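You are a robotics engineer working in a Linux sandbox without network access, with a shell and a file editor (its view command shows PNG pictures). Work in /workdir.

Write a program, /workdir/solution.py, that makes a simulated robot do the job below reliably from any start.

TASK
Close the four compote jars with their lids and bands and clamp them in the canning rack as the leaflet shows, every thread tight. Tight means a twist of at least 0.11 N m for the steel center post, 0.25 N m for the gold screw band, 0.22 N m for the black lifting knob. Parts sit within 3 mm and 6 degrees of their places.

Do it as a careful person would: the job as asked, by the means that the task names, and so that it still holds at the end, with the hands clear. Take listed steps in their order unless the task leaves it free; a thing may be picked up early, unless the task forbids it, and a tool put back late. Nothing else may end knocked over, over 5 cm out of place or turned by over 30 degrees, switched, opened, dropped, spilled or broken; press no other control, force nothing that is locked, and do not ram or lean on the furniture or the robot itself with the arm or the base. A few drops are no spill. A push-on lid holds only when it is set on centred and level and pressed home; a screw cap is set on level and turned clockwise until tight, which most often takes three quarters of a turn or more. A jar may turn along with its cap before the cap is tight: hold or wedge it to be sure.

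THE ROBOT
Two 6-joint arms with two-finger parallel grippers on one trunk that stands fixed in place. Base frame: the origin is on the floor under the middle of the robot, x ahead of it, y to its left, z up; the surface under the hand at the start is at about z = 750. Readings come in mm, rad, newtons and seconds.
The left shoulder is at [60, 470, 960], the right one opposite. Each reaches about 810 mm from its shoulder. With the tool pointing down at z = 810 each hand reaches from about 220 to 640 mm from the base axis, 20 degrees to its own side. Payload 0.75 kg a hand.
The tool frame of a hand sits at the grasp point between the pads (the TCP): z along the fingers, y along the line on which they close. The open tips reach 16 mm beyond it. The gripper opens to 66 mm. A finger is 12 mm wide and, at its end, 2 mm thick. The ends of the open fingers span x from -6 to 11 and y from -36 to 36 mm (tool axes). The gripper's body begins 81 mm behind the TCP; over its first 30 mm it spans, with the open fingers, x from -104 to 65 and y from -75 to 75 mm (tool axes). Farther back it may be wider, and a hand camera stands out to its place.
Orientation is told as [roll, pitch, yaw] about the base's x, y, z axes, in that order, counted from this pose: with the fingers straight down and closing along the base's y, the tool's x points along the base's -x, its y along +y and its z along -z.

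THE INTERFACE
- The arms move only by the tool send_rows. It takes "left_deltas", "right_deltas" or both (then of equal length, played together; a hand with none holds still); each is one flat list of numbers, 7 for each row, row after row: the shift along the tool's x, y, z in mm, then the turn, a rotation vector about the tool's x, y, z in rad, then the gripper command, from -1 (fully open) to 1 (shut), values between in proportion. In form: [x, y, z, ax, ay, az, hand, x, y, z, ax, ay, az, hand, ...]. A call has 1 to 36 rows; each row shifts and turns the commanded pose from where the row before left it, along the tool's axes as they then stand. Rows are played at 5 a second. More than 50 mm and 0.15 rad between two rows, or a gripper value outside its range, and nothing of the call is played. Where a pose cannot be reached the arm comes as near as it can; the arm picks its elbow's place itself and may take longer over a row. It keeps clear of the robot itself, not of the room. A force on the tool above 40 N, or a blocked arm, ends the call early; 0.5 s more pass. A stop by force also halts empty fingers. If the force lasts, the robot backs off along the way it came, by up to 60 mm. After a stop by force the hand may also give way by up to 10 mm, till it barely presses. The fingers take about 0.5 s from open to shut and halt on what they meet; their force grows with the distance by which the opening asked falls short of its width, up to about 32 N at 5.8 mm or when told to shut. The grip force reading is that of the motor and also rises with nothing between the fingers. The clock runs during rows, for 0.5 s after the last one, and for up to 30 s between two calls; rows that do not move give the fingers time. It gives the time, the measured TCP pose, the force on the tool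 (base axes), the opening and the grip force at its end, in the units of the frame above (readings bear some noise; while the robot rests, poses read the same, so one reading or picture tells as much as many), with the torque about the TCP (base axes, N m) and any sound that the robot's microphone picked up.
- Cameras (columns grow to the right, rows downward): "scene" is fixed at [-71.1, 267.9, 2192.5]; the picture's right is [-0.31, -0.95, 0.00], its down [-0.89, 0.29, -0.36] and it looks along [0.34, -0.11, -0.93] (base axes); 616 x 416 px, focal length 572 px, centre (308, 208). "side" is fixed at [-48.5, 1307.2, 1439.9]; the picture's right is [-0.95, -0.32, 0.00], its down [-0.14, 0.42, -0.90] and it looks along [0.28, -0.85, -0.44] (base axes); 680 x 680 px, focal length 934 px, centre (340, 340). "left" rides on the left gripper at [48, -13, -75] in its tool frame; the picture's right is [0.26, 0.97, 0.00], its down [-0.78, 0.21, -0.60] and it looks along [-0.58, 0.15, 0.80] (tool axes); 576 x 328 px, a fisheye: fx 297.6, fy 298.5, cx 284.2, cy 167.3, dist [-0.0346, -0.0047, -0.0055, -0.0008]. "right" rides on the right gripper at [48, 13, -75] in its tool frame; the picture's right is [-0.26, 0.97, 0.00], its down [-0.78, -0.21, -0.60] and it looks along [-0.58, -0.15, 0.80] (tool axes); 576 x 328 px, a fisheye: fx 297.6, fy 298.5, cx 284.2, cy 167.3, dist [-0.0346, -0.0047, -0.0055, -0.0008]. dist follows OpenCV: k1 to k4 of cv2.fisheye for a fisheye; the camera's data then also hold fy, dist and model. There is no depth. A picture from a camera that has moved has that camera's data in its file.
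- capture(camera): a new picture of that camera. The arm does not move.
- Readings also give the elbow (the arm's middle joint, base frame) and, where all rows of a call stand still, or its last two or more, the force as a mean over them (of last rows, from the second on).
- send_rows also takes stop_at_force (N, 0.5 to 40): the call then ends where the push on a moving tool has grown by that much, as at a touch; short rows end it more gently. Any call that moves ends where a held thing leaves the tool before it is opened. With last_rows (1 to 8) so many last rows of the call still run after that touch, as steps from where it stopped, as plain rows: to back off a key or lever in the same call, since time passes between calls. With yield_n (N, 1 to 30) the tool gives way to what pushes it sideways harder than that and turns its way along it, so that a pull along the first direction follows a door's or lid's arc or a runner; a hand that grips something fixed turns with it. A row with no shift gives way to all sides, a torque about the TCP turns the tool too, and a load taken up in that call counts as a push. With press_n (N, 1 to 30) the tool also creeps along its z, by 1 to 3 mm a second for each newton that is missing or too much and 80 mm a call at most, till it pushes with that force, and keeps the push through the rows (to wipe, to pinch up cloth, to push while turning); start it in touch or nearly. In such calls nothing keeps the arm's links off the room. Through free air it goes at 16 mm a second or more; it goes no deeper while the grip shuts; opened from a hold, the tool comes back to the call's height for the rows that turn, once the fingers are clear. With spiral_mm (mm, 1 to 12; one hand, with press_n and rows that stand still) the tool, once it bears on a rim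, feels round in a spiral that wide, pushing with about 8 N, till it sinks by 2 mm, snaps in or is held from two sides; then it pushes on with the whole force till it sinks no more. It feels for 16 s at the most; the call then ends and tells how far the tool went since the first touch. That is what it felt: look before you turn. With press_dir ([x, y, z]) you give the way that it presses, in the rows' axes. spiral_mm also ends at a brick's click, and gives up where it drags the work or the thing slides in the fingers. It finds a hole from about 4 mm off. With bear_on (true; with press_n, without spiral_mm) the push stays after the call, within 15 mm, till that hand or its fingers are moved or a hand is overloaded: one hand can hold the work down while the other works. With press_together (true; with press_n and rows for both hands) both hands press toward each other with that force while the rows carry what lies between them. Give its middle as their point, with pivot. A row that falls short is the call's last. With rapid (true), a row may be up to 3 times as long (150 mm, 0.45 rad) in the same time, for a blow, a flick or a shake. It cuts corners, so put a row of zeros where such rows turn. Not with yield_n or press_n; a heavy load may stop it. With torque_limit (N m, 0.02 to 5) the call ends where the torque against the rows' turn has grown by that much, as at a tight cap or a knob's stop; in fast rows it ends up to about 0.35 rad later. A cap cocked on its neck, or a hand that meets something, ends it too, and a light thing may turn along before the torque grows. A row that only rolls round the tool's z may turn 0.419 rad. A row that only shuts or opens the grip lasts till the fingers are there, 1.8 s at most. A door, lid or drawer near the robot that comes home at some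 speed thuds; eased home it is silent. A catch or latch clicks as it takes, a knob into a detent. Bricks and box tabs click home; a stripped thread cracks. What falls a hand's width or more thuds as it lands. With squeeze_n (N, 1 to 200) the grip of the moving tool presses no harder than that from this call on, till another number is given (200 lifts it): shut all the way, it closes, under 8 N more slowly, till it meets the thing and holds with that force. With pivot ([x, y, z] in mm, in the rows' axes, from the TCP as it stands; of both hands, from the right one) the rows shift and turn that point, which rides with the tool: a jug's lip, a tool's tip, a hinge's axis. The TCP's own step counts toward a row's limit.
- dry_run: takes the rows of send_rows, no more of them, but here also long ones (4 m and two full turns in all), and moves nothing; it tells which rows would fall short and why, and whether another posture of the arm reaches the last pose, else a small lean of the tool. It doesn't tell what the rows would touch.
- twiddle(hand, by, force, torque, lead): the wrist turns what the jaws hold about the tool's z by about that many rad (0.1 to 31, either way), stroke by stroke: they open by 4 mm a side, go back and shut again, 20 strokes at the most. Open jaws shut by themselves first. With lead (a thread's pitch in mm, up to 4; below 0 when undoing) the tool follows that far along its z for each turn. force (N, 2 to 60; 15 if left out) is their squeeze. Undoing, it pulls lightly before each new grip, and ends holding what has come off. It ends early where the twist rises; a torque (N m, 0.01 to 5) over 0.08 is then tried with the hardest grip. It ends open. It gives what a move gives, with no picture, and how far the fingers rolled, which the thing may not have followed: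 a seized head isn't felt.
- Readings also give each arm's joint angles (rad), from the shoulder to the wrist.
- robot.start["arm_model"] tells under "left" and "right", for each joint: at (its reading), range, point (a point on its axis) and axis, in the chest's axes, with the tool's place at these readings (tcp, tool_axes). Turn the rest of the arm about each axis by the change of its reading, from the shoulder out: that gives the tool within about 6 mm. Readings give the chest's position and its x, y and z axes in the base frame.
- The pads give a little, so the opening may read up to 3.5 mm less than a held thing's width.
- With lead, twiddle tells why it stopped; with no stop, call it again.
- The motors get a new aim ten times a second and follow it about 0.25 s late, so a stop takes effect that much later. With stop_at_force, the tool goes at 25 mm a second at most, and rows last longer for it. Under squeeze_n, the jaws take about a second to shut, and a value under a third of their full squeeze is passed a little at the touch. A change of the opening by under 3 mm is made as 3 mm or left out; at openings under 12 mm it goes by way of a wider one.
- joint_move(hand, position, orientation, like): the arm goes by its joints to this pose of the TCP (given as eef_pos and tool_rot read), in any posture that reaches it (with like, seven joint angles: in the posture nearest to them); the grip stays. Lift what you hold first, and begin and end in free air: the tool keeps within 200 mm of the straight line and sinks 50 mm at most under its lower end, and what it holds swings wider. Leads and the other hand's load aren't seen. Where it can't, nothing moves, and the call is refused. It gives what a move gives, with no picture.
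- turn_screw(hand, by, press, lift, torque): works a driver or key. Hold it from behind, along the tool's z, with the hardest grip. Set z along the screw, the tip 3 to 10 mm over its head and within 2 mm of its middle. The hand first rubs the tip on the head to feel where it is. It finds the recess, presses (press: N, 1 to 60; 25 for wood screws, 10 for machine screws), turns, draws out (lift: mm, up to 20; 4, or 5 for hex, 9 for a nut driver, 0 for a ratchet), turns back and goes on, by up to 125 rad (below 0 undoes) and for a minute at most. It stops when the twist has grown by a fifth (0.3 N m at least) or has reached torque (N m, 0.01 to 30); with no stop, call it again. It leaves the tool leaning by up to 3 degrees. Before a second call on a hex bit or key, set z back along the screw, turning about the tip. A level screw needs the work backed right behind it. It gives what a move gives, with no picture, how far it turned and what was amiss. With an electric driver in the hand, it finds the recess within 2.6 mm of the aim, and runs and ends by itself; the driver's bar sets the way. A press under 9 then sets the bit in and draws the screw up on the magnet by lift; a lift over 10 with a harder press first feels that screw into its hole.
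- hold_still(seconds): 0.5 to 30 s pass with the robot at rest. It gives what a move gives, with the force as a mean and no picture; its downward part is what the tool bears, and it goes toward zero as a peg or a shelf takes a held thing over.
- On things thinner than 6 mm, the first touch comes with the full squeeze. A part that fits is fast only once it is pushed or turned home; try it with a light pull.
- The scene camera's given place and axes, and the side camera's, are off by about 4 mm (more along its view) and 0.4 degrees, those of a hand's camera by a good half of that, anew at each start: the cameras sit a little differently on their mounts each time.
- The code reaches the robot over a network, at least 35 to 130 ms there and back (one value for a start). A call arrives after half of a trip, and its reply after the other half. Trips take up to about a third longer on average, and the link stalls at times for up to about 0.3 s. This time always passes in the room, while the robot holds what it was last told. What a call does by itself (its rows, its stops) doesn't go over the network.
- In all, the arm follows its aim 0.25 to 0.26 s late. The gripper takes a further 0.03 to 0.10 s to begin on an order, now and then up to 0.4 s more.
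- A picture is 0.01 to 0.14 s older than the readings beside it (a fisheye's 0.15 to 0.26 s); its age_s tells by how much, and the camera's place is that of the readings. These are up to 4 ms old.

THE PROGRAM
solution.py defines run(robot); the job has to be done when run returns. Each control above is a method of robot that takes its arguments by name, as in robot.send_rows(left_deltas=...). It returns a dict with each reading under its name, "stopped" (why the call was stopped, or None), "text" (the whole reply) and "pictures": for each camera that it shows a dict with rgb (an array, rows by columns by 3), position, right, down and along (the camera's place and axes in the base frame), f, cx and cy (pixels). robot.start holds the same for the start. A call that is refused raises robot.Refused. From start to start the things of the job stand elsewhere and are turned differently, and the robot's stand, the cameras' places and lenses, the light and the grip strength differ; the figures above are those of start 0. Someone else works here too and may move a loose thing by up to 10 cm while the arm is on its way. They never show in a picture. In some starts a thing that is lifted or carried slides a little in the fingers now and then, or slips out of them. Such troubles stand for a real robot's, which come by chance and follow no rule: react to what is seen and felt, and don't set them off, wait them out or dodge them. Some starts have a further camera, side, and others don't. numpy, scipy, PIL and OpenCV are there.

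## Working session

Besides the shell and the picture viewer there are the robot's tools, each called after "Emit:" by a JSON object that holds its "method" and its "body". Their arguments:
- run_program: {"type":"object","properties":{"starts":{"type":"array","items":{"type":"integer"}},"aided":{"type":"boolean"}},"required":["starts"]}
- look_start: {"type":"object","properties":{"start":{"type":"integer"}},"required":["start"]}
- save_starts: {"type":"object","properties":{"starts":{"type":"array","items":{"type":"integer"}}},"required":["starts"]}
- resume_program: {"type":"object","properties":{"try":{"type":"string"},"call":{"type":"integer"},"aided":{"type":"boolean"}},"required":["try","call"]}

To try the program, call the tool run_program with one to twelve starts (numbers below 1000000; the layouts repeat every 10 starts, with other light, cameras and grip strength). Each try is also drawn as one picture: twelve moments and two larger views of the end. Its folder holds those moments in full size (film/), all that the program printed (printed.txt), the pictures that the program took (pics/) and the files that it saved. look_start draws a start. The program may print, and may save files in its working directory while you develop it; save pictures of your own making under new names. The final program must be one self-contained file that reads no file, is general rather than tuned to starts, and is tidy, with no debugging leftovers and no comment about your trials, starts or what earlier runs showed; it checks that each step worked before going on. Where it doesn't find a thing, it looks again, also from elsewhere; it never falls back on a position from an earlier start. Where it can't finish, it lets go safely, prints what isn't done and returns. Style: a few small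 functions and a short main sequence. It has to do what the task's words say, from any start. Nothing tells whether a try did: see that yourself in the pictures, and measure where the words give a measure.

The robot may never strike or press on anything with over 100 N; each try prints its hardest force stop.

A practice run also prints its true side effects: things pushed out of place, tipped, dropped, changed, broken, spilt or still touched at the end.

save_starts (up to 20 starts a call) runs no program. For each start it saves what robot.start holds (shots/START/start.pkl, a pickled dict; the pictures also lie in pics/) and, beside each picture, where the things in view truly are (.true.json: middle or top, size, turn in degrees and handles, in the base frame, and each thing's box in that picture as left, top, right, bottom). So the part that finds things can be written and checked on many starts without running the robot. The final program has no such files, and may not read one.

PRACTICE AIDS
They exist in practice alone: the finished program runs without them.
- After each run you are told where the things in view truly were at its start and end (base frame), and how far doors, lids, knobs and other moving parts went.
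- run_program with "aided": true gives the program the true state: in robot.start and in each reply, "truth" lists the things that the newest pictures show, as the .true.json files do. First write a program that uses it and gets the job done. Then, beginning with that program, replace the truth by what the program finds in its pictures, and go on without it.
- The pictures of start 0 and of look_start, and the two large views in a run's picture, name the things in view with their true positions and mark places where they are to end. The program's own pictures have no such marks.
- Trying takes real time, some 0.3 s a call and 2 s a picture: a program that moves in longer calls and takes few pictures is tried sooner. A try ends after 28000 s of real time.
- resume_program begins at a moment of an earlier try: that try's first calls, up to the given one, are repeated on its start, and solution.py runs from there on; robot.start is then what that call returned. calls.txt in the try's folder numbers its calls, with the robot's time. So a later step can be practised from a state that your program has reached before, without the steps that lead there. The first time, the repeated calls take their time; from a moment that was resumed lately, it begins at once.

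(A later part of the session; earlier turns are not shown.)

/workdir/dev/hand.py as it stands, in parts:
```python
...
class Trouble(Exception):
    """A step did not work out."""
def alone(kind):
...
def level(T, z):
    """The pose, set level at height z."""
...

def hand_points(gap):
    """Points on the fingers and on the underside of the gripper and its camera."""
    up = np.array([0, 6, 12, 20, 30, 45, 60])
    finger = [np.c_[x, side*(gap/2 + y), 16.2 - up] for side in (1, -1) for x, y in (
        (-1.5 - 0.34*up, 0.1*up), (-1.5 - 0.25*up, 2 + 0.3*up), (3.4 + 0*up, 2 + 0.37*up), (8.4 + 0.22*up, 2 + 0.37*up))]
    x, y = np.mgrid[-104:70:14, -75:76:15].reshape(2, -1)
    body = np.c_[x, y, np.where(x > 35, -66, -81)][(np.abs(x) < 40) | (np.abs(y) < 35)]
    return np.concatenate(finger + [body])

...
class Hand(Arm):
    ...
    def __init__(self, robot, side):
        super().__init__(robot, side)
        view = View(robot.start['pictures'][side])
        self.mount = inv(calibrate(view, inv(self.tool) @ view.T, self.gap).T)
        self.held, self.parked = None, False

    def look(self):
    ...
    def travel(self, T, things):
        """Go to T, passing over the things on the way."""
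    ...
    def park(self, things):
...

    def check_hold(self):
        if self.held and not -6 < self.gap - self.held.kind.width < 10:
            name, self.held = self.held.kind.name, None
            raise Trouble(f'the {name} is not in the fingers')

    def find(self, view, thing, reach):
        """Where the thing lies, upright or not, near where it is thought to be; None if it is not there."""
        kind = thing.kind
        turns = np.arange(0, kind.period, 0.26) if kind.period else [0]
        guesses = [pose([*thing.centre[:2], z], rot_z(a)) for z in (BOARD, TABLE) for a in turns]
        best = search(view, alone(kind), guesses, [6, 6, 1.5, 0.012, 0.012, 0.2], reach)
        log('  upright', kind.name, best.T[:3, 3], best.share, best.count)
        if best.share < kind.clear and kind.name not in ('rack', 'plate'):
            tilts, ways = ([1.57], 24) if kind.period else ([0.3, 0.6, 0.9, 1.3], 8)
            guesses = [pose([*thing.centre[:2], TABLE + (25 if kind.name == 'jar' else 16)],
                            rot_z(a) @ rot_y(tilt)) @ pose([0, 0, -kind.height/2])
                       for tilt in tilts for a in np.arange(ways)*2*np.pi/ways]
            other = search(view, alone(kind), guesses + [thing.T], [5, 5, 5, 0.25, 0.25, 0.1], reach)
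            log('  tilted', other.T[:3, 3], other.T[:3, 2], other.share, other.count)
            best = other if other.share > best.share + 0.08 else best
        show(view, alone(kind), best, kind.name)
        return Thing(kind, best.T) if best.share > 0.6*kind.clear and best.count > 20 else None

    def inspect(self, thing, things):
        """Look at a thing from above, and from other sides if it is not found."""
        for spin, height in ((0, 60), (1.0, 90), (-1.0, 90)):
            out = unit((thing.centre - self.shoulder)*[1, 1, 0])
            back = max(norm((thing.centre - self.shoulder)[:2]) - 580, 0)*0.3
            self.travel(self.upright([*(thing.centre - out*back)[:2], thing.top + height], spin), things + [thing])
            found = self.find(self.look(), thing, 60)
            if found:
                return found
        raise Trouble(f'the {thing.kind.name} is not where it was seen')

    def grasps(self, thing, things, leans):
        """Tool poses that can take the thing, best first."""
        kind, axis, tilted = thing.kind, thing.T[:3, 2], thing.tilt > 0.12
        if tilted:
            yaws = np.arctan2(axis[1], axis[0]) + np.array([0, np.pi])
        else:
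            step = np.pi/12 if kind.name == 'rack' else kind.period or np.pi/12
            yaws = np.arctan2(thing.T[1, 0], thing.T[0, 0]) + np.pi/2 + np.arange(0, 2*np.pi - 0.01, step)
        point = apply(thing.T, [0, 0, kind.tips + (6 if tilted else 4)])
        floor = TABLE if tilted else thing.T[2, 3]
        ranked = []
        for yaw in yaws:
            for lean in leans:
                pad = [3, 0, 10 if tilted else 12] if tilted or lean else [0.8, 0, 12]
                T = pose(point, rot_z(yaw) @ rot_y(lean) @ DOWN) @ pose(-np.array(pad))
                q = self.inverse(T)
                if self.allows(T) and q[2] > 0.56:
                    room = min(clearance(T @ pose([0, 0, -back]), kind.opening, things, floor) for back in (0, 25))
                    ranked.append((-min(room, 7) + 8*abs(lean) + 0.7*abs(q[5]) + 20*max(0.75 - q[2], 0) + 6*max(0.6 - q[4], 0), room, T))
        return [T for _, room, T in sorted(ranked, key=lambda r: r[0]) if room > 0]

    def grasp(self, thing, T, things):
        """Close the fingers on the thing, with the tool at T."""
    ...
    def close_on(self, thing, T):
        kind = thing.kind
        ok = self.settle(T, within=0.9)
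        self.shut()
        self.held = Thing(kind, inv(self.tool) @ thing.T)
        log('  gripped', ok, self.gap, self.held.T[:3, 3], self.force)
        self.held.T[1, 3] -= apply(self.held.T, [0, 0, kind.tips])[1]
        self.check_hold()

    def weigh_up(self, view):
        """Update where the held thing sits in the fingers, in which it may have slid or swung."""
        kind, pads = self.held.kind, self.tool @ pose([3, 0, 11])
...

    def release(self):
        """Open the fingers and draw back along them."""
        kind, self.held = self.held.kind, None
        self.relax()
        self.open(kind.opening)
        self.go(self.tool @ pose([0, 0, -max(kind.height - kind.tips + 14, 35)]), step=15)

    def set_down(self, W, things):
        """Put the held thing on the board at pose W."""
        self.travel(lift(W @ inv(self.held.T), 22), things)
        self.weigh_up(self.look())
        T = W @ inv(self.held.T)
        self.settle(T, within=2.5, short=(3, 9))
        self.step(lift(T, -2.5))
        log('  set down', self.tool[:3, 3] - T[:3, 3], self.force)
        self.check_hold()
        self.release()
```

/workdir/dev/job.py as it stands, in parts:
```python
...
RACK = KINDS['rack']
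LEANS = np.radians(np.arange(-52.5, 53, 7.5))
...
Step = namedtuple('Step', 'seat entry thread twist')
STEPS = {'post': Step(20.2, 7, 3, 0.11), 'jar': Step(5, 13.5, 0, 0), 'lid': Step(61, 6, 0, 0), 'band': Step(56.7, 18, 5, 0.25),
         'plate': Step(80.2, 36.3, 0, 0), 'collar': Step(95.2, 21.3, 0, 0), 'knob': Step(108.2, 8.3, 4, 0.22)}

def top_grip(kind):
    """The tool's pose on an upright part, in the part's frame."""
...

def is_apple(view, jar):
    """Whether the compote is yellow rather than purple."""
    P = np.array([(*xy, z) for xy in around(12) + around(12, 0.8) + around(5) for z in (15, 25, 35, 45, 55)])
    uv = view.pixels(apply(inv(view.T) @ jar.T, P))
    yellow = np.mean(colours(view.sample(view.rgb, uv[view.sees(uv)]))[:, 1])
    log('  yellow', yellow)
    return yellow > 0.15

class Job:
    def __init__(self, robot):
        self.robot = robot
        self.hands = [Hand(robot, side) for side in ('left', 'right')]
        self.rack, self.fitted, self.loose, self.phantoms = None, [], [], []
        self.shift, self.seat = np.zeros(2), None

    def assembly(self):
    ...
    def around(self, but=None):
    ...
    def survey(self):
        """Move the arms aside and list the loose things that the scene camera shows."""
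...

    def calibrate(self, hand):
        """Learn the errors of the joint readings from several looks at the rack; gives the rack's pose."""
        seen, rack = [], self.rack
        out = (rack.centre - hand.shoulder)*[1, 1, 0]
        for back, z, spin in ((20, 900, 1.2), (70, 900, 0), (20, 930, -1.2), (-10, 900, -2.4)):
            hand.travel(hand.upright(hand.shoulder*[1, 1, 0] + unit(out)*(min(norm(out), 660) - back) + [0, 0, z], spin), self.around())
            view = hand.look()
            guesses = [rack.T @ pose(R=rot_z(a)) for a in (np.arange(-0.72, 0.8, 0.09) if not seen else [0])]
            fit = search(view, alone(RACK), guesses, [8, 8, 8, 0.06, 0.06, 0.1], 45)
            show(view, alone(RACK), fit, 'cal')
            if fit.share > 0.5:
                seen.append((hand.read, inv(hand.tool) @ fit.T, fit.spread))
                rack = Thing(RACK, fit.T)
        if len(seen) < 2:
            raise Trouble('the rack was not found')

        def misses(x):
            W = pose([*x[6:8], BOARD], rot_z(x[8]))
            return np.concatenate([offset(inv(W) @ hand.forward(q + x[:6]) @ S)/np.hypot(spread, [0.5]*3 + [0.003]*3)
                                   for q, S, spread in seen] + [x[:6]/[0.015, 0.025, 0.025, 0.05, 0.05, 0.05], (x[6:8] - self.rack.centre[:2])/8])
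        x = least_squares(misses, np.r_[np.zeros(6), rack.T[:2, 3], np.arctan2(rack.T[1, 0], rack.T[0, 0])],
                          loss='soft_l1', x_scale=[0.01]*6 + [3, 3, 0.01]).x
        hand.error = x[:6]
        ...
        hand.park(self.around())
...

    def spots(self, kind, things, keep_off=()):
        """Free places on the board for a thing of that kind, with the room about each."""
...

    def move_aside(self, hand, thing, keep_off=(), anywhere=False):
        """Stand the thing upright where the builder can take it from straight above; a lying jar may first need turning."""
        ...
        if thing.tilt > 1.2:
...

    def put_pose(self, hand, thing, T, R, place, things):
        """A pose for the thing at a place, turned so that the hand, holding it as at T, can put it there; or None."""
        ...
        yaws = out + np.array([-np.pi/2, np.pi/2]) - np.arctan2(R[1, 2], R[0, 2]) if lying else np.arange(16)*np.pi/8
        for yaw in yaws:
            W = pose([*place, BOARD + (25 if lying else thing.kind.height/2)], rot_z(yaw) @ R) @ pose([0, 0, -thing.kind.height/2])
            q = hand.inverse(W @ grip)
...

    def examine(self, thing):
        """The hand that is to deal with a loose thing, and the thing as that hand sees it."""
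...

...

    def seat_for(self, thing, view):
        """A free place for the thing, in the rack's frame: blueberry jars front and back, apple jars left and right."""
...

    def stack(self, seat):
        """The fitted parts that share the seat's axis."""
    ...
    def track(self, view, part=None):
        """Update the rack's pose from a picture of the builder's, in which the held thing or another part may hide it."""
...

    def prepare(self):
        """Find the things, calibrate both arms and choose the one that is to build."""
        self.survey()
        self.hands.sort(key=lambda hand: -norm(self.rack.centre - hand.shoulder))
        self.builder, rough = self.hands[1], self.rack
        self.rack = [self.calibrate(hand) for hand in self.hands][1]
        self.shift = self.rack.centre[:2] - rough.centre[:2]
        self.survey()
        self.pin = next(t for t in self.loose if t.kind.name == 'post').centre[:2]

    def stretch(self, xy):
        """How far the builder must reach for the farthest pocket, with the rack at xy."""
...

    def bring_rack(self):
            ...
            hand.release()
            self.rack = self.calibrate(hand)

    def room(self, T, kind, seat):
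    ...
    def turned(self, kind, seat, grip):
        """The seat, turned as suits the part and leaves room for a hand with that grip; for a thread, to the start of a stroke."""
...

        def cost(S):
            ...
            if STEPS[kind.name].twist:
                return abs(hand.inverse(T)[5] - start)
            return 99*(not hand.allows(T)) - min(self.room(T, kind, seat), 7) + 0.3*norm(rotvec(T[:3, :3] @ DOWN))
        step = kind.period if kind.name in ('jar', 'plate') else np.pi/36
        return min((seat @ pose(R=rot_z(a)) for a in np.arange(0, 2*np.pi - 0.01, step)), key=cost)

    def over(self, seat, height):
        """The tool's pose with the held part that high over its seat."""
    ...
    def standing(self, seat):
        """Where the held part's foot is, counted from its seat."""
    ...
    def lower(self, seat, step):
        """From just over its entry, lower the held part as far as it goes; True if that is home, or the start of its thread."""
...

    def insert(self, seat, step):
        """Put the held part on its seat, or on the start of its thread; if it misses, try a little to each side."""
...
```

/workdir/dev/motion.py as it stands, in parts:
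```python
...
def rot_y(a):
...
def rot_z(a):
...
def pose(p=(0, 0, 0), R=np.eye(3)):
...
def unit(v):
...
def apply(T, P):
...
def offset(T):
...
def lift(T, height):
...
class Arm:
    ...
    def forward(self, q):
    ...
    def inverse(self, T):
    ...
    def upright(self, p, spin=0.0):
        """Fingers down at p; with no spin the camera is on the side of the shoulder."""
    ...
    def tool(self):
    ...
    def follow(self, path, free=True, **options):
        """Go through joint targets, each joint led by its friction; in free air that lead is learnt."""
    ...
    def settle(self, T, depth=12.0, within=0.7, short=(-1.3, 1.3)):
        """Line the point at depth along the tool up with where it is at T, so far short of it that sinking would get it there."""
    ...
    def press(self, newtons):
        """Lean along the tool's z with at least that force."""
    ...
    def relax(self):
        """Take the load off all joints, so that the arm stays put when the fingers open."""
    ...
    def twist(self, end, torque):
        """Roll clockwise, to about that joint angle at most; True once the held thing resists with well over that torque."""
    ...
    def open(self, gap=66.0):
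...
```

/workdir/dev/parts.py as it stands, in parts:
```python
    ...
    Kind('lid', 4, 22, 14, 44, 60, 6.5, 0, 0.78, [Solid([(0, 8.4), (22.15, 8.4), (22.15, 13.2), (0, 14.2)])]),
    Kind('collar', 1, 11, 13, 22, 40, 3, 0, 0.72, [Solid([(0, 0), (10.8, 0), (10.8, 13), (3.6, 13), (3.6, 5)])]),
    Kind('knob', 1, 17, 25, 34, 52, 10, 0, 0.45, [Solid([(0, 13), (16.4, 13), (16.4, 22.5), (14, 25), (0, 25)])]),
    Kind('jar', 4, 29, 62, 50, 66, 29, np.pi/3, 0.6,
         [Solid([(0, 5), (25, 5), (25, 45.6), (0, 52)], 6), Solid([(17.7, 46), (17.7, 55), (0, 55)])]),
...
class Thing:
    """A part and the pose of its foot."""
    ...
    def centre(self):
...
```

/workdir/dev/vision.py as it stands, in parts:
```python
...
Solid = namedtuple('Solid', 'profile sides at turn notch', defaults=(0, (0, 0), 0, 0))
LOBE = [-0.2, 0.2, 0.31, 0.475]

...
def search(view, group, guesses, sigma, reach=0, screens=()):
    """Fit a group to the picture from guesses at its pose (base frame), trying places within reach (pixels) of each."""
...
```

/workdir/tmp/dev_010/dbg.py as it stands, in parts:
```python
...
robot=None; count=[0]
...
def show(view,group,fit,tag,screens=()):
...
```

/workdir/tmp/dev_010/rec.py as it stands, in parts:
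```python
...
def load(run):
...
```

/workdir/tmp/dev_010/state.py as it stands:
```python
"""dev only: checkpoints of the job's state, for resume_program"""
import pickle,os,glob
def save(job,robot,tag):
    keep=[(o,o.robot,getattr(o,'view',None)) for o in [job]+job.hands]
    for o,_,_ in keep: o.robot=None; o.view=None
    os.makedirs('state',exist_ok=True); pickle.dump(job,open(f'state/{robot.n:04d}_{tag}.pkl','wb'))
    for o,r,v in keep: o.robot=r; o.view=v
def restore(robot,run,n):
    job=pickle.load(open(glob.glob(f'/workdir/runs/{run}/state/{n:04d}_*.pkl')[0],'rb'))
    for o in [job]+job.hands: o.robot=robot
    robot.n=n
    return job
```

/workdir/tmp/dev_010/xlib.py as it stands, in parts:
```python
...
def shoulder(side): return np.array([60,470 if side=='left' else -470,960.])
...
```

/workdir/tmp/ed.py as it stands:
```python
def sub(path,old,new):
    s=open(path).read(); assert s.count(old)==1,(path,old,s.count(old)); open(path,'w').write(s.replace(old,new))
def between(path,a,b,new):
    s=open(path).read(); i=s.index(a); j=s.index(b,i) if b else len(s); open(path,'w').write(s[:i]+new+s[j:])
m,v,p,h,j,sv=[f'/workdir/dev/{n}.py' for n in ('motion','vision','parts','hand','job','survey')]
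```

View /workdir/tmp/a.png

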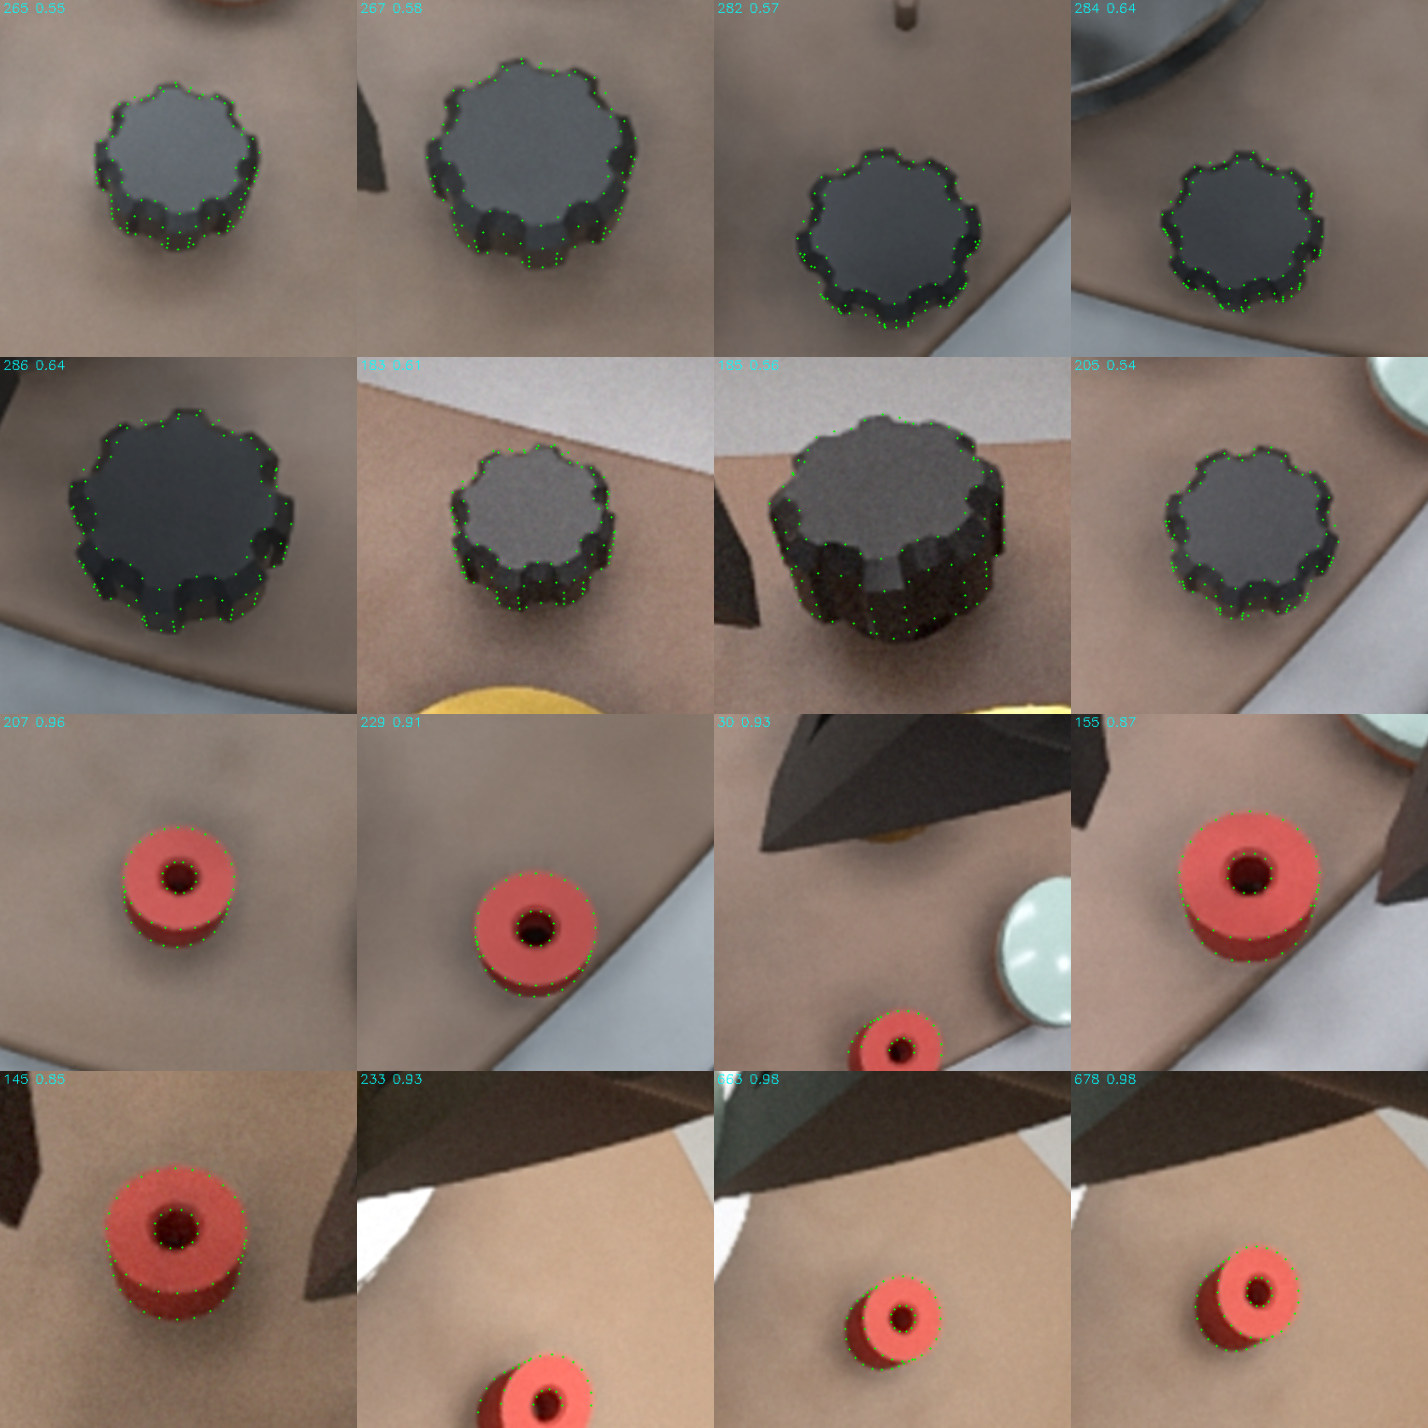

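```bash
cd /workdir; python3 - <<'EOF'
import sys; sys.path.insert(0,'tmp')
from ed import *
sub(v,"LOBE = [-0.2, 0.2, 0.31, 0.475]","LOBE = [-0.13, 0.13, 0.29, 0.495]")
between(p,"    Kind('collar'","    Kind('jar'",'''    Kind('collar', 1, 11, 12.5, 22, 40, 3, 0, 0.75, [Solid([(0, 0.2), (11, 0.2), (11, 12.4), (3.45, 12.4), (3.45, 5)])]),
    Kind('knob', 1, 17, 25, 34, 52, 9, np.pi/4, 0.55, [Solid([(0, 10.3), (17, 10.3), (17, 21.7), (14.3, 25), (0, 25)], 8, (0, 0), np.pi/8, 1.9)]),
''')
# ---- hand
between(h,"    def check_hold(","    def inspect(",'''    def check_hold(self):
        if self.held and not -6 < self.gap - self.held.kind.width < 10:
            name, self.held = self.held.kind.name, self.held if self.gap > 2.5 else None
            raise Trouble(f'the {name} is not held as it should be')

    def find(self, view, thing, reach):
        """Where the thing lies, upright or not, near where it is thought to be; None if it is not there."""
        kind, xy = thing.kind, thing.centre[:2]
        floors = thing.T[2, 3] + np.array([0, 6, 12]) if thing.T[2, 3] > BOARD + 4 and thing.tilt < 0.1 else [TABLE, BOARD]
        guesses = [pose([*xy, z], rot_z(a)) for z in floors for a in np.arange(0, kind.period + 0.01, 0.2)]
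        best = search(view, alone(kind), guesses, [6, 6, 1.5, 0.012, 0.012, 0.2], reach)
        log('  upright', kind.name, best.T[:3, 3], best.share, best.count)
        if best.share < kind.clear and kind.name != 'plate':
            tilts, ways = ([1.57], 24) if kind.height > 50 else ([0.3, 0.6, 0.9, 1.3], 8)
            guesses = [pose([*xy, floors[0] + (25 if kind.name == 'jar' else 16)], rot_z(a) @ rot_y(tilt)) @ pose([0, 0, -kind.height/2])
                       for tilt in tilts for a in np.arange(ways)*2*np.pi/ways]
            other = search(view, alone(kind), guesses + [thing.T, best.T], [5, 5, 5, 0.25, 0.25, 0.2], reach)
            log('  tilted', other.T[:3, 3], other.T[:3, 2], other.share, other.count)
            best = other if other.share > best.share + 0.08 and other.count > 0.8*best.count else best
        show(view, alone(kind), best, kind.name)
        return Thing(kind, best.T) if best.share > 0.6*kind.clear and best.count > 20 else None

''')
sub(h,"""        self.held.T[1, 3] -= apply(self.held.T, [0, 0, kind.tips])[1]
        self.check_hold()
""","""        self.held.T[1, 3] -= apply(self.held.T, [0, 0, kind.tips])[1]
        if not -6 < self.gap - kind.width < 10:
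            self.held = None
            raise Trouble(f'the fingers missed the {kind.name}')
""")
between(h,"    def release(","    def set_down(",'''    def release(self):
        """Open the fingers and draw back along them."""
        kind, self.held = self.held and self.held.kind, None
        self.relax()
        self.open(kind.opening if kind else min(self.gap + 14, 66))
        self.go(self.tool @ pose([0, 0, -max(kind.height - kind.tips + 14, 35) if kind else -50]), step=15)

''')
sub(h,"self.held, self.parked = None, False","self.held, self.view, self.parked = None, None, False")
# ---- job
sub(j,"'knob': Step(108.2, 8.3, 4, 0.22)","'knob': Step(107.7, 8.8, 8, 0.22)")
sub(j,"self.shift, self.seat = np.zeros(2), None","self.shift, self.sightings, self.seat, self.stray = np.zeros(2), [], None, None")
between(j,"    def calibrate(","    def spots(",'''    def study_rack(self, hand):
        """Look at the rack from several postures; gives what the joints read and where the rack appeared at each."""
        seen, rack = [], self.rack
        out = (rack.centre - hand.shoulder)*[1, 1, 0]
        for back, z, spin in ((20, 900, 1.2), (70, 900, 0), (20, 930, -1.2), (-10, 900, -2.4)):
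            hand.travel(hand.upright(hand.shoulder*[1, 1, 0] + unit(out)*(min(norm(out), 660) - back) + [0, 0, z], spin), self.around())
            view = hand.look()
            guesses = [rack.T @ pose(R=rot_z(a)) for a in (np.arange(-0.72, 0.8, 0.09) if not seen else [0])]
            fit = search(view, alone(RACK), guesses, [8, 8, 8, 0.06, 0.06, 0.1], 45)
            show(view, alone(RACK), fit, 'cal')
            if fit.share > 0.5:
                rack = Thing(RACK, fit.T @ pose(R=rot_z(-np.pi/2*np.round(yaw(inv(self.rack.T) @ fit.T)*2/np.pi))))
                seen.append((hand.side, hand.read, inv(hand.tool) @ rack.T, fit.spread))
        hand.park(self.around())
        if len(seen) < 2:
            raise Trouble('the rack was not found')
        return seen

    def calibrate(self, hands):
        """Find the errors of both arms' joint readings, and the rack's pose, that agree best with all looks at the rack."""
        self.sightings.append([look for hand in hands for look in self.study_rack(hand)])

        def misses(x):
            places, errors = x[12:].reshape(-1, 3), {hand.side: (hand, error) for hand, error in zip(self.hands, x[:12].reshape(2, 6))}
            return np.concatenate([x[:12]/np.tile([0.015, 0.025, 0.025, 0.05, 0.05, 0.05], 2)] + [
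                offset(inv(pose([*place[:2], BOARD], rot_z(place[2]))) @ errors[side][0].forward(q + errors[side][1]) @ S)
                / np.hypot(spread, [0.5]*3 + [0.003]*3) for place, looks in zip(places, self.sightings) for side, q, S, spread in looks])
        x = np.r_[np.zeros(12), np.tile([*self.rack.T[:2, 3], yaw(self.rack.T)], len(self.sightings))]
        x = least_squares(misses, x, loss='soft_l1', x_scale=[0.01]*12 + [3, 3, 0.01]*len(self.sightings)).x
        self.hands[0].error, self.hands[1].error = x[:6], x[6:12]
        self.rack = Thing(RACK, pose([*x[-3:-1], BOARD], rot_z(x[-1])))
        log('calibrated', np.degrees(x[:12]), x[12:], 'rms', np.sqrt(np.mean(misses(x)**2)), 'mount', *[hand.mount[:3, 3] for hand in hands])

''')
between(j,"    def move_aside(","    def put_pose(",'''    def plan_move(self, hand, thing, keep_off):
        """How this hand could bring the thing nearer to standing upright under the builder: a cost, the grasp and the thing's new pose."""
        kind, things = thing.kind, self.around(thing)
        xy, room = self.spots(kind, things, keep_off)
        far, own = norm(xy - self.builder.shoulder[:2], axis=1), norm(xy - hand.shoulder[:2], axis=1)
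        cost = -np.minimum(room, 30) + 0.3*np.maximum(own - 560, 0) + 0.3*np.maximum(far - 560, 0) + 0.02*norm(xy - thing.centre[:2], axis=1)
        fits = (room > 8) & (own > 250) & (own < 700)
        gains = thing.tilt > 0.12 or len(keep_off) > 0 or far < norm((thing.centre - self.builder.shoulder)[:2]) - 30
        stood = level(thing.T, 0)[:3, :3]
        ways = [(stood, fits & (far < 568) & (far > 250)), (stood, fits & gains & (own < 600)),
                (thing.T[:3, :3], fits & (thing.tilt > 1.2) & (own < 480) & (own > 360) & (room > 25))]
        grasps = hand.grasps(thing, things, LEANS)[:40]
        for rank, (R, allowed) in enumerate(ways):
            places = xy[allowed][np.argsort(cost[allowed])]
            for place in np.r_[places[:1], places[1::max(len(places)//14, 1)]]:
                for T in grasps:
                    W = self.put_pose(hand, thing, T, R, place, things)
                    if W is not None:
                        return rank, T, W
        return np.inf, None, None

    def move_aside(self, hand, thing, keep_off=()):
        """Move a thing that this hand has just seen, with the other hand if that does it better; gives the thing at its new place."""
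        rank, T, W = self.plan_move(hand, thing, keep_off)
        if rank > 0 and self.plan_move(self.other(hand), thing, keep_off)[0] < rank:
            hand, thing = self.examine(thing, self.other(hand))
            rank, T, W = self.plan_move(hand, thing, keep_off)
        if T is None:
            raise Trouble(f'there is no way to move the {thing.kind.name}')
        log('move aside', thing.kind.name, hand.side, rank, thing.centre, 'to', W[:3, 3], 'tilt', np.degrees(thing.tilt))
        hand.grasp(thing, T, self.around(thing))
        self.loose.remove(thing)
        hand.set_down(W, self.around())
        self.loose.append(Thing(thing.kind, W))
        return self.loose[-1]

''')
sub(j,"""        for yaw in yaws:
            W = pose([*place, BOARD + (25 if lying else thing.kind.height/2)], rot_z(yaw) @ R)""","""        for a in yaws:
            W = pose([*place, BOARD + (25 if lying else thing.kind.height/2)], rot_z(a) @ R)""")
between(j,"    def examine(","    def seat_for(",'''    def other(self, hand):
        return self.hands[hand is self.hands[0]]

    def examine(self, thing, hand=None):
        """The hand that is to deal with a loose thing, and the thing as that hand sees it."""
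        far = lambda hand: norm((thing.centre - hand.shoulder)[:2])
        hand = hand or (self.builder if far(self.builder) < 600 else min(self.hands, key=far))
        self.other(hand).park(self.around())
        hand.grip = -1.0
        self.phantoms.append(thing)
        found = hand.inspect(thing, self.around(thing))
        self.phantoms.pop()
        self.loose = [found if t is thing else t for t in self.loose]
        return hand, found

    def fetch(self, name):
        """Have the builder take a thing of that kind from straight above; gives the seat that it is meant for."""
        self.survey()
        self.loose += [self.stray] if self.stray else []
        thing = self.stray or min((t for t in self.loose if t.kind.name == name),
                                  key=lambda t: norm(t.centre - self.builder.shoulder) - 3000*min(t.score, 0.15))
        self.stray = None
        for _ in range(5):
            hand, thing = self.examine(thing)
            grasps = hand.grasps(thing, self.around(thing), [0]) if hand is self.builder and thing.tilt < 0.12 else []
            if grasps:
                seat = self.seat_for(thing, hand.view)
                hand.grasp(thing, grasps[0], self.around(thing))
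                self.loose.remove(thing)
                return seat
            thing = self.move_aside(hand, thing)
        raise Trouble(f'the {name} could not be brought within reach')

''')
between(j,"    def prepare(","    def stretch(",'''    def prepare(self):
        """Find the things, calibrate both arms and choose the one that is to build."""
        self.rack = None
        self.survey()
        self.builder, rough = min(self.hands, key=lambda hand: norm(self.rack.centre - hand.shoulder)), self.rack
        self.calibrate(self.hands)
        self.shift = self.rack.centre[:2] - rough.centre[:2]
        self.survey()
        self.pin = next(t for t in self.loose if t.kind.name == 'post').centre[:2]

''')
sub(j,"            self.rack = self.calibrate(hand)\n","            self.calibrate([hand])\n")
sub(h,"def hand_points(",'''def yaw(T):
    return np.arctan2(T[1, 0], T[0, 0])

def hand_points(''')
sub(h,"yaws = np.arctan2(thing.T[1, 0], thing.T[0, 0]) + np.pi/2","yaws = yaw(thing.T) + np.pi/2")
sub(h,"""        for yaw in yaws:
            for lean in leans:""","""        for a in yaws:
            for lean in leans:""")
sub(h,"rot_z(yaw) @ rot_y(lean) @ DOWN","rot_z(a) @ rot_y(lean) @ DOWN")
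between(j,"    def insert(",None,'''    def caught(self, seat, step):
        """Give the held part its first stroke and try its thread with a light pull; it stays put if the thread has caught."""
        hand = self.builder
        if not step.twist or hand.held.kind.name == 'band':
            return True
        hand.twist(self.stroke(hand.held.kind, seat)[1], step.twist)
        was = hand.tool[2, 3]
        hand.step(lift(hand.tool, 8))
        log('  pull', hand.tool[2, 3] - was, self.standing(seat), hand.force)
        return hand.tool[2, 3] - was < 3

    def insert(self, seat, step):
        """Put the held part on its seat, or on the start of its thread; if it misses, try a little to each side."""
        hand, kind = self.builder, self.builder.held.kind
        hand.travel(self.over(seat, step.entry + 20), self.around())
        for k, side in enumerate([(0, 0)]*3 + around(1.0) + around(1.8, np.pi/4)):
            aside = pose([*side, 0]) @ seat
            for within, short in ((2, (4, 9)), (0.5 if kind.count == 1 else 0.7, (2, 5.5)))[k > 0:]:
                hand.weigh_up(hand.look())
                if hand.held.T[2, 2] > -0.985 or abs(hand.held.T[2, 3] - kind.tips - 16) > 7:
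                    raise Trouble(f'the {kind.name} has slid in the fingers')
                self.track(hand.view)
                ok = hand.settle(self.over(aside, step.entry), hand.held.T[2, 3], within, short)
                log('  lined up', k, ok, self.standing(aside))
                hand.check_hold()
            if self.lower(aside, step) and self.caught(seat, step):
                return
            hand.go(lift(hand.tool, step.entry + 10 - self.standing(seat)[2]), self.over(aside, step.entry + 10), step=8)
        raise Trouble(f'the {kind.name} does not go onto its seat')

    def sight(self, kind, seat):
        """Look at a part that should be on its seat, and at the rack under it; its pose in the rack, or None if it is not there."""
        view, sigma = self.builder.look(), [1.5, 1.5, 1, 0.01, 0.01, 0.08]
        self.track(view, Thing(kind, self.rack.T @ seat))
        screens = [(t.kind.shape, t.T) for t in self.assembly()]
        fit = search(view, alone(kind), [self.rack.T @ seat], sigma, 0, screens)
        if fit.share < 0.8*kind.clear:
            guesses = [self.rack.T @ seat @ pose([0, 0, z], rot_z(a)) for a in np.arange(0, kind.period + 0.01, 0.15) for z in (-3, 0, 3)]
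            other = search(view, alone(kind), guesses, sigma, 10, screens)
            fit = other if other.share > fit.share + 0.08 else fit
        log('  sighted', kind.name, offset(inv(self.rack.T @ seat) @ fit.T)*[1, 1, 1, 57, 57, 57], fit.share, fit.count)
        show(view, alone(kind), fit, 'sight', screens)
        return inv(self.rack.T) @ fit.T if fit.share > 0.6*kind.clear else None

    def look_again(self, kind, seat):
        """Like sight, but from above and from one side after another."""
        hand = self.builder
        for spin in (0, 1.2, -1.2):
            hand.travel(hand.upright(apply(self.rack.T @ seat, [0, 0, kind.height + 45]), spin), self.around())
            found = self.sight(kind, seat)
            if found is not None:
                return found
        self.seat, self.stray = None, Thing(kind, self.rack.T @ seat)
        raise Trouble(f'the {kind.name} is not on its seat')

    def regrip(self, kind, roll):
        """Let go of a part that is on its thread, roll back and take it again, centred by sight."""
        hand = self.builder
        seat = pose([*self.seat[:2, 3], self.seat[2, 3] + self.standing(self.seat)[2]])
        hand.held = None
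        hand.relax()
        hand.open(kind.opening)
        back = hand.read[5] - roll + 0.1
        hand.follow([hand.q - [0, 0, 0, 0, 0, back - (back % kind.period if kind.period else 0.1)]])
        facing = rot_z(yaw(inv(self.rack.T) @ hand.tool @ inv(top_grip(kind))))
        found = self.sight(kind, pose(seat[:3, 3], facing))
        if found is None:
            raise Trouble(f'the {kind.name} is not seen between the fingers')
        W = self.rack.T @ pose(found[:3, 3], facing)
        hand.close_on(Thing(kind, W), W @ top_grip(kind))

    def screw(self, kind, step):
        """Turn the part on the seat, stroke by stroke, till it is tight."""
        hand, (start, end) = self.builder, self.stroke(kind, self.seat)
        if not hand.held:
            found = self.look_again(kind, lift(self.seat, step.thread/2))
            part = Thing(kind, self.rack.T @ self.turned(kind, found, top_grip(kind)))
            hand.grasp(part, part.T @ top_grip(kind), self.around())
        for stroke in range(16):
            if hand.read[5] > end - 0.6:
                self.regrip(kind, start)
            hand.press(1)
            tight = hand.twist(end, step.twist)
            log('  stroke', stroke, tight, self.standing(self.seat), hand.gap, hand.reply['stopped'])
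            hand.check_hold()
            if tight:
                return
        raise Trouble(f'the {kind.name} does not get tight')

    def accept(self, kind, step):
        """Let go of the part and see that it sits where it should."""
        hand, seat, found = self.builder, self.seat, None
        if hand.held:
            seat = pose(seat[:3, 3], rot_z(yaw(inv(self.rack.T) @ hand.tool @ hand.held.T)))
            hand.release()
            found = self.sight(kind, seat)
        if found is None or not sits(found, seat):
            found = self.look_again(kind, seat)
        if not sits(found, seat):
            if not step.twist:
                self.seat, self.stray = None, Thing(kind, self.rack.T @ found)
            raise Trouble(f'the {kind.name} does not sit right')
        self.fitted.append(Thing(kind, pose([*found[:2, 3]*(kind.count > 1), step.seat], rot_z(yaw(found)))))
        for part in self.stack(seat):
            part.T[:2, 3] = self.fitted[-1].T[:2, 3]
        self.phantoms, self.seat = [], None

    def fit(self, name):
        """Fetch a part of that kind and fit it, or go on with the one that is on the seat already."""
        hand, kind, step = self.builder, KINDS[name], STEPS[name]
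        log('=== fit', name)
        if self.seat is None:
            if name == 'plate':  # it will hide the rack, so the rack is sighted beforehand from the same posture
                hand.travel(self.rack.T @ pose([0, 0, step.seat + step.entry + kind.tips + 20], DOWN), self.around())
                self.track(hand.look())
            seat = self.fetch(name)
            seat = self.turned(kind, seat, inv(hand.held.T))
            log('  room', self.room(self.over(seat, 0), kind, seat))
            self.insert(seat, step)
            self.seat = seat
        if step.twist:
            self.screw(kind, step)
        self.accept(kind, step)

    def let_go(self):
        """Free both hands: a part that is on its seat stays there, any other is put on the board."""
        for hand in self.hands:
            if hand.held and hand.held.kind is not RACK and (self.seat is None or hand is not self.builder):
                try:
                    self.put_away(hand)
                except Trouble as trouble:
                    print(trouble)
            if not hand.parked:
                hand.release()

    def put_away(self, hand):
        thing, things = Thing(hand.held.kind, hand.tool @ hand.held.T), self.around()
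        xy, room = self.spots(thing.kind, things)
        cost = -np.minimum(room, 25) + 0.3*np.abs(norm(xy - hand.shoulder[:2], axis=1) - 470).clip(80)
        for place in xy[np.argsort(cost)[:200:4]]:
            W = self.put_pose(hand, thing, hand.tool, level(thing.T, 0)[:3, :3], place, things)
            if W is not None:
                return hand.set_down(W, things)

    def attempt(self, action, *arguments):
        """Do a step of the job; where it goes wrong, let go and begin it anew."""
        for k in range(8):
            try:
                return action(*arguments)
            except (Trouble, self.robot.Refused) as trouble:
                print(f'{trouble}: trying again')
                log('!!!', trouble)
                self.phantoms = self.phantoms if k % 3 < 2 else []
                self.let_go()
        raise Trouble('a step failed again and again')
''')
sub(j,"def is_apple(",'''def sits(found, seat):
    D = inv(seat) @ found
    return norm(D[:2, 3]) < 4 and abs(D[2, 3]) < 2.3 and D[2, 2] > 0.997

def is_apple(''')
sub(j,'step = kind.period if kind.name in (\'jar\', \'plate\') else np.pi/36','step = kind.period or np.pi/36')
sub(j,"return abs(hand.inverse(T)[5] - start)","return abs(hand.inverse(T)[5] - start - step/2)")
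s='dev/state.py'
sub(s,"    robot.n=n\n","""    robot.n=n
    from parts import KINDS
    for t in [job.rack]+job.fitted+job.loose+job.phantoms+[h.held for h in job.hands if h.held]: t.kind=KINDS[t.kind.name]
    for k,x in dict(seat=None,stray=None,sightings=[]).items():
        if not hasattr(job,k): setattr(job,k,x)
""")
EOF
cat > tmp/t36.py <<'EOF'
import sys; sys.path.insert(0,'/workdir/dev')
from views import *
import dbg
class Replay:
    class Refused(Exception): pass
    def __init__(s,run): s.c=load(run);s.start=s.c[0][2];s.n=0
    def log(s,*a):
        if a[0]=='calibrated': print(*a)
    def __getattr__(s,name):
        def f(**k):
            s.n+=1;assert s.c[s.n][0]==name,(s.n,name,s.c[s.n][0]);return s.c[s.n][2]
        return f
import job as J
J.show=lambda *a:None
for st in (21,22,25,26,29,30):
    r=dbg.robot=Replay(f'011_start{st}');job=Job(r);job.survey()
    job.calibrate(sorted(job.hands,key=lambda h:-norm(job.rack.centre-h.shoulder)))
    print(*[l[:130] for l in open(f'runs/011_start{st}/log.txt') if 'calibrated' in l][:2],sep='\n')
    post=[t for t in r.start['truth'] if 'post' in t['name']][0]['centre'];print('  true rack',post[0]+142,post[1]+60)
EOF
python3 tmp/t36.py
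```

```text
calibrated [1.10 -0.28 0.38 -3.03 -1.02 -2.55 -1.02 -0.29 0.10 2.97 -0.66 -0.61] [471.1 130.5 0.00] rms 0.52 mount [46.5 12.4 -75.5] [48.1 -11.2 -73.5]
[13] calibrated right [-0.40 -0.12 -0.23 2.96 -0.54 -0.45] [465.0 135.2 0.01] rms 0.43 mount [46.5 12.4 -75.5]

[22] calibrated left [0.37 -0.19 0.21 -3.02 -1.03 -3.03] [467.5 124.9 -0.00] rms 0.46 mount [48.1 -11.2 -73.5]

  true rack 470.0 130.0
calibrated [-0.24 -0.04 0.03 0.76 1.99 -0.53 -0.13 0.15 -0.42 1.07 1.83 -3.63] [512.7 -117.8 0.00] rms 0.62 mount [47.7 -12.5 -74.3] [48.7 12.1 -76.4]
[13] calibrated left [0.36 -0.13 0.22 0.73 1.91 -0.30] [518.5 -113.1 0.01] rms 0.51 mount [47.7 -12.5 -74.3]

[23] calibrated right [0.13 0.14 -0.41 1.07 1.81 -3.80] [511.1 -115.7 0.01] rms 0.69 mount [48.7 12.1 -76.4]

  true rack 520.0 -120.0
calibrated [0.26 -0.45 0.63 -1.58 0.93 -2.02 -0.52 -0.48 0.56 1.06 3.04 2.59] [460.8 128.5 -0.01] rms 1.14 mount [50.3 16.6 -79.1] [47.8 -12.8 -76.7]
[13] calibrated right [-0.97 -0.36 0.35 1.09 3.05 2.79] [465.9 125.9 -0.02] rms 1.43 mount [50.3 16.6 -79.1]

[22] calibrated left [0.00 -0.30 0.37 -1.61 0.97 -2.32] [460.0 126.1 -0.01] rms 0.65 mount [47.8 -12.8 -76.7]

  true rack 470.0 130.0
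calibrated [0.66 0.64 -1.09 -1.17 1.65 1.68 1.86 0.29 -0.37 -4.18 -0.86 1.08] [516.4 30.6 0.01] rms 0.73 mount [48.0 15.2 -78.2] [44.4 -13.5 -72.1]
[13] calibrated right [1.12 0.18 -0.15 -4.16 -0.97 0.97] [522.6 24.7 -0.00] rms 0.71 mount [48.0 15.2 -78.2]

[22] calibrated left [0.34 0.56 -0.93 -1.18 1.61 1.82] [513.6 28.3 0.00] rms 0.60 mount [44.4 -13.5 -72.1]

  true rack 520.0 30.0
calibrated [0.37 0.00 0.17 0.46 0.52 -0.53 0.13 0.32 -0.75 0.99 -0.86 -0.34] [519.9 -15.4 0.01] rms 0.64 mount [46.0 -12.7 -72.8] [46.5 12.9 -76.7]
[13] calibrated left [-0.15 -0.05 0.27 0.43 0.48 -0.38] [515.3 -19.5 -0.00] rms 0.65 mount [46.0 -12.7 -72.8]

[23] calibrated right [-0.03 0.27 -0.65 1.01 -0.91 -0.42] [521.0 -16.6 0.01] rms 0.63 mount [46.5 12.9 -76.7]

  true rack 520.0 -20.0
calibrated [1.54 -0.39 0.35 -3.69 -1.37 -0.94 -1.23 -0.32 0.47 3.42 -1.29 -1.95] [474.3 130.9 0.00] rms 1.14 mount [47.2 11.2 -74.7] [46.0 -12.8 -74.6]
[13] calibrated right [-1.30 -0.17 0.20 3.39 -1.26 -1.75] [475.6 130.9 -0.00] rms 1.37 mount [47.2 11.2 -74.7]

[22] calibrated left [0.56 -0.29 0.18 -3.69 -1.36 -1.27] [469.1 123.4 -0.01] rms 0.60 mount [46.0 -12.8 -74.6]

  true rack 470.0 130.0
```

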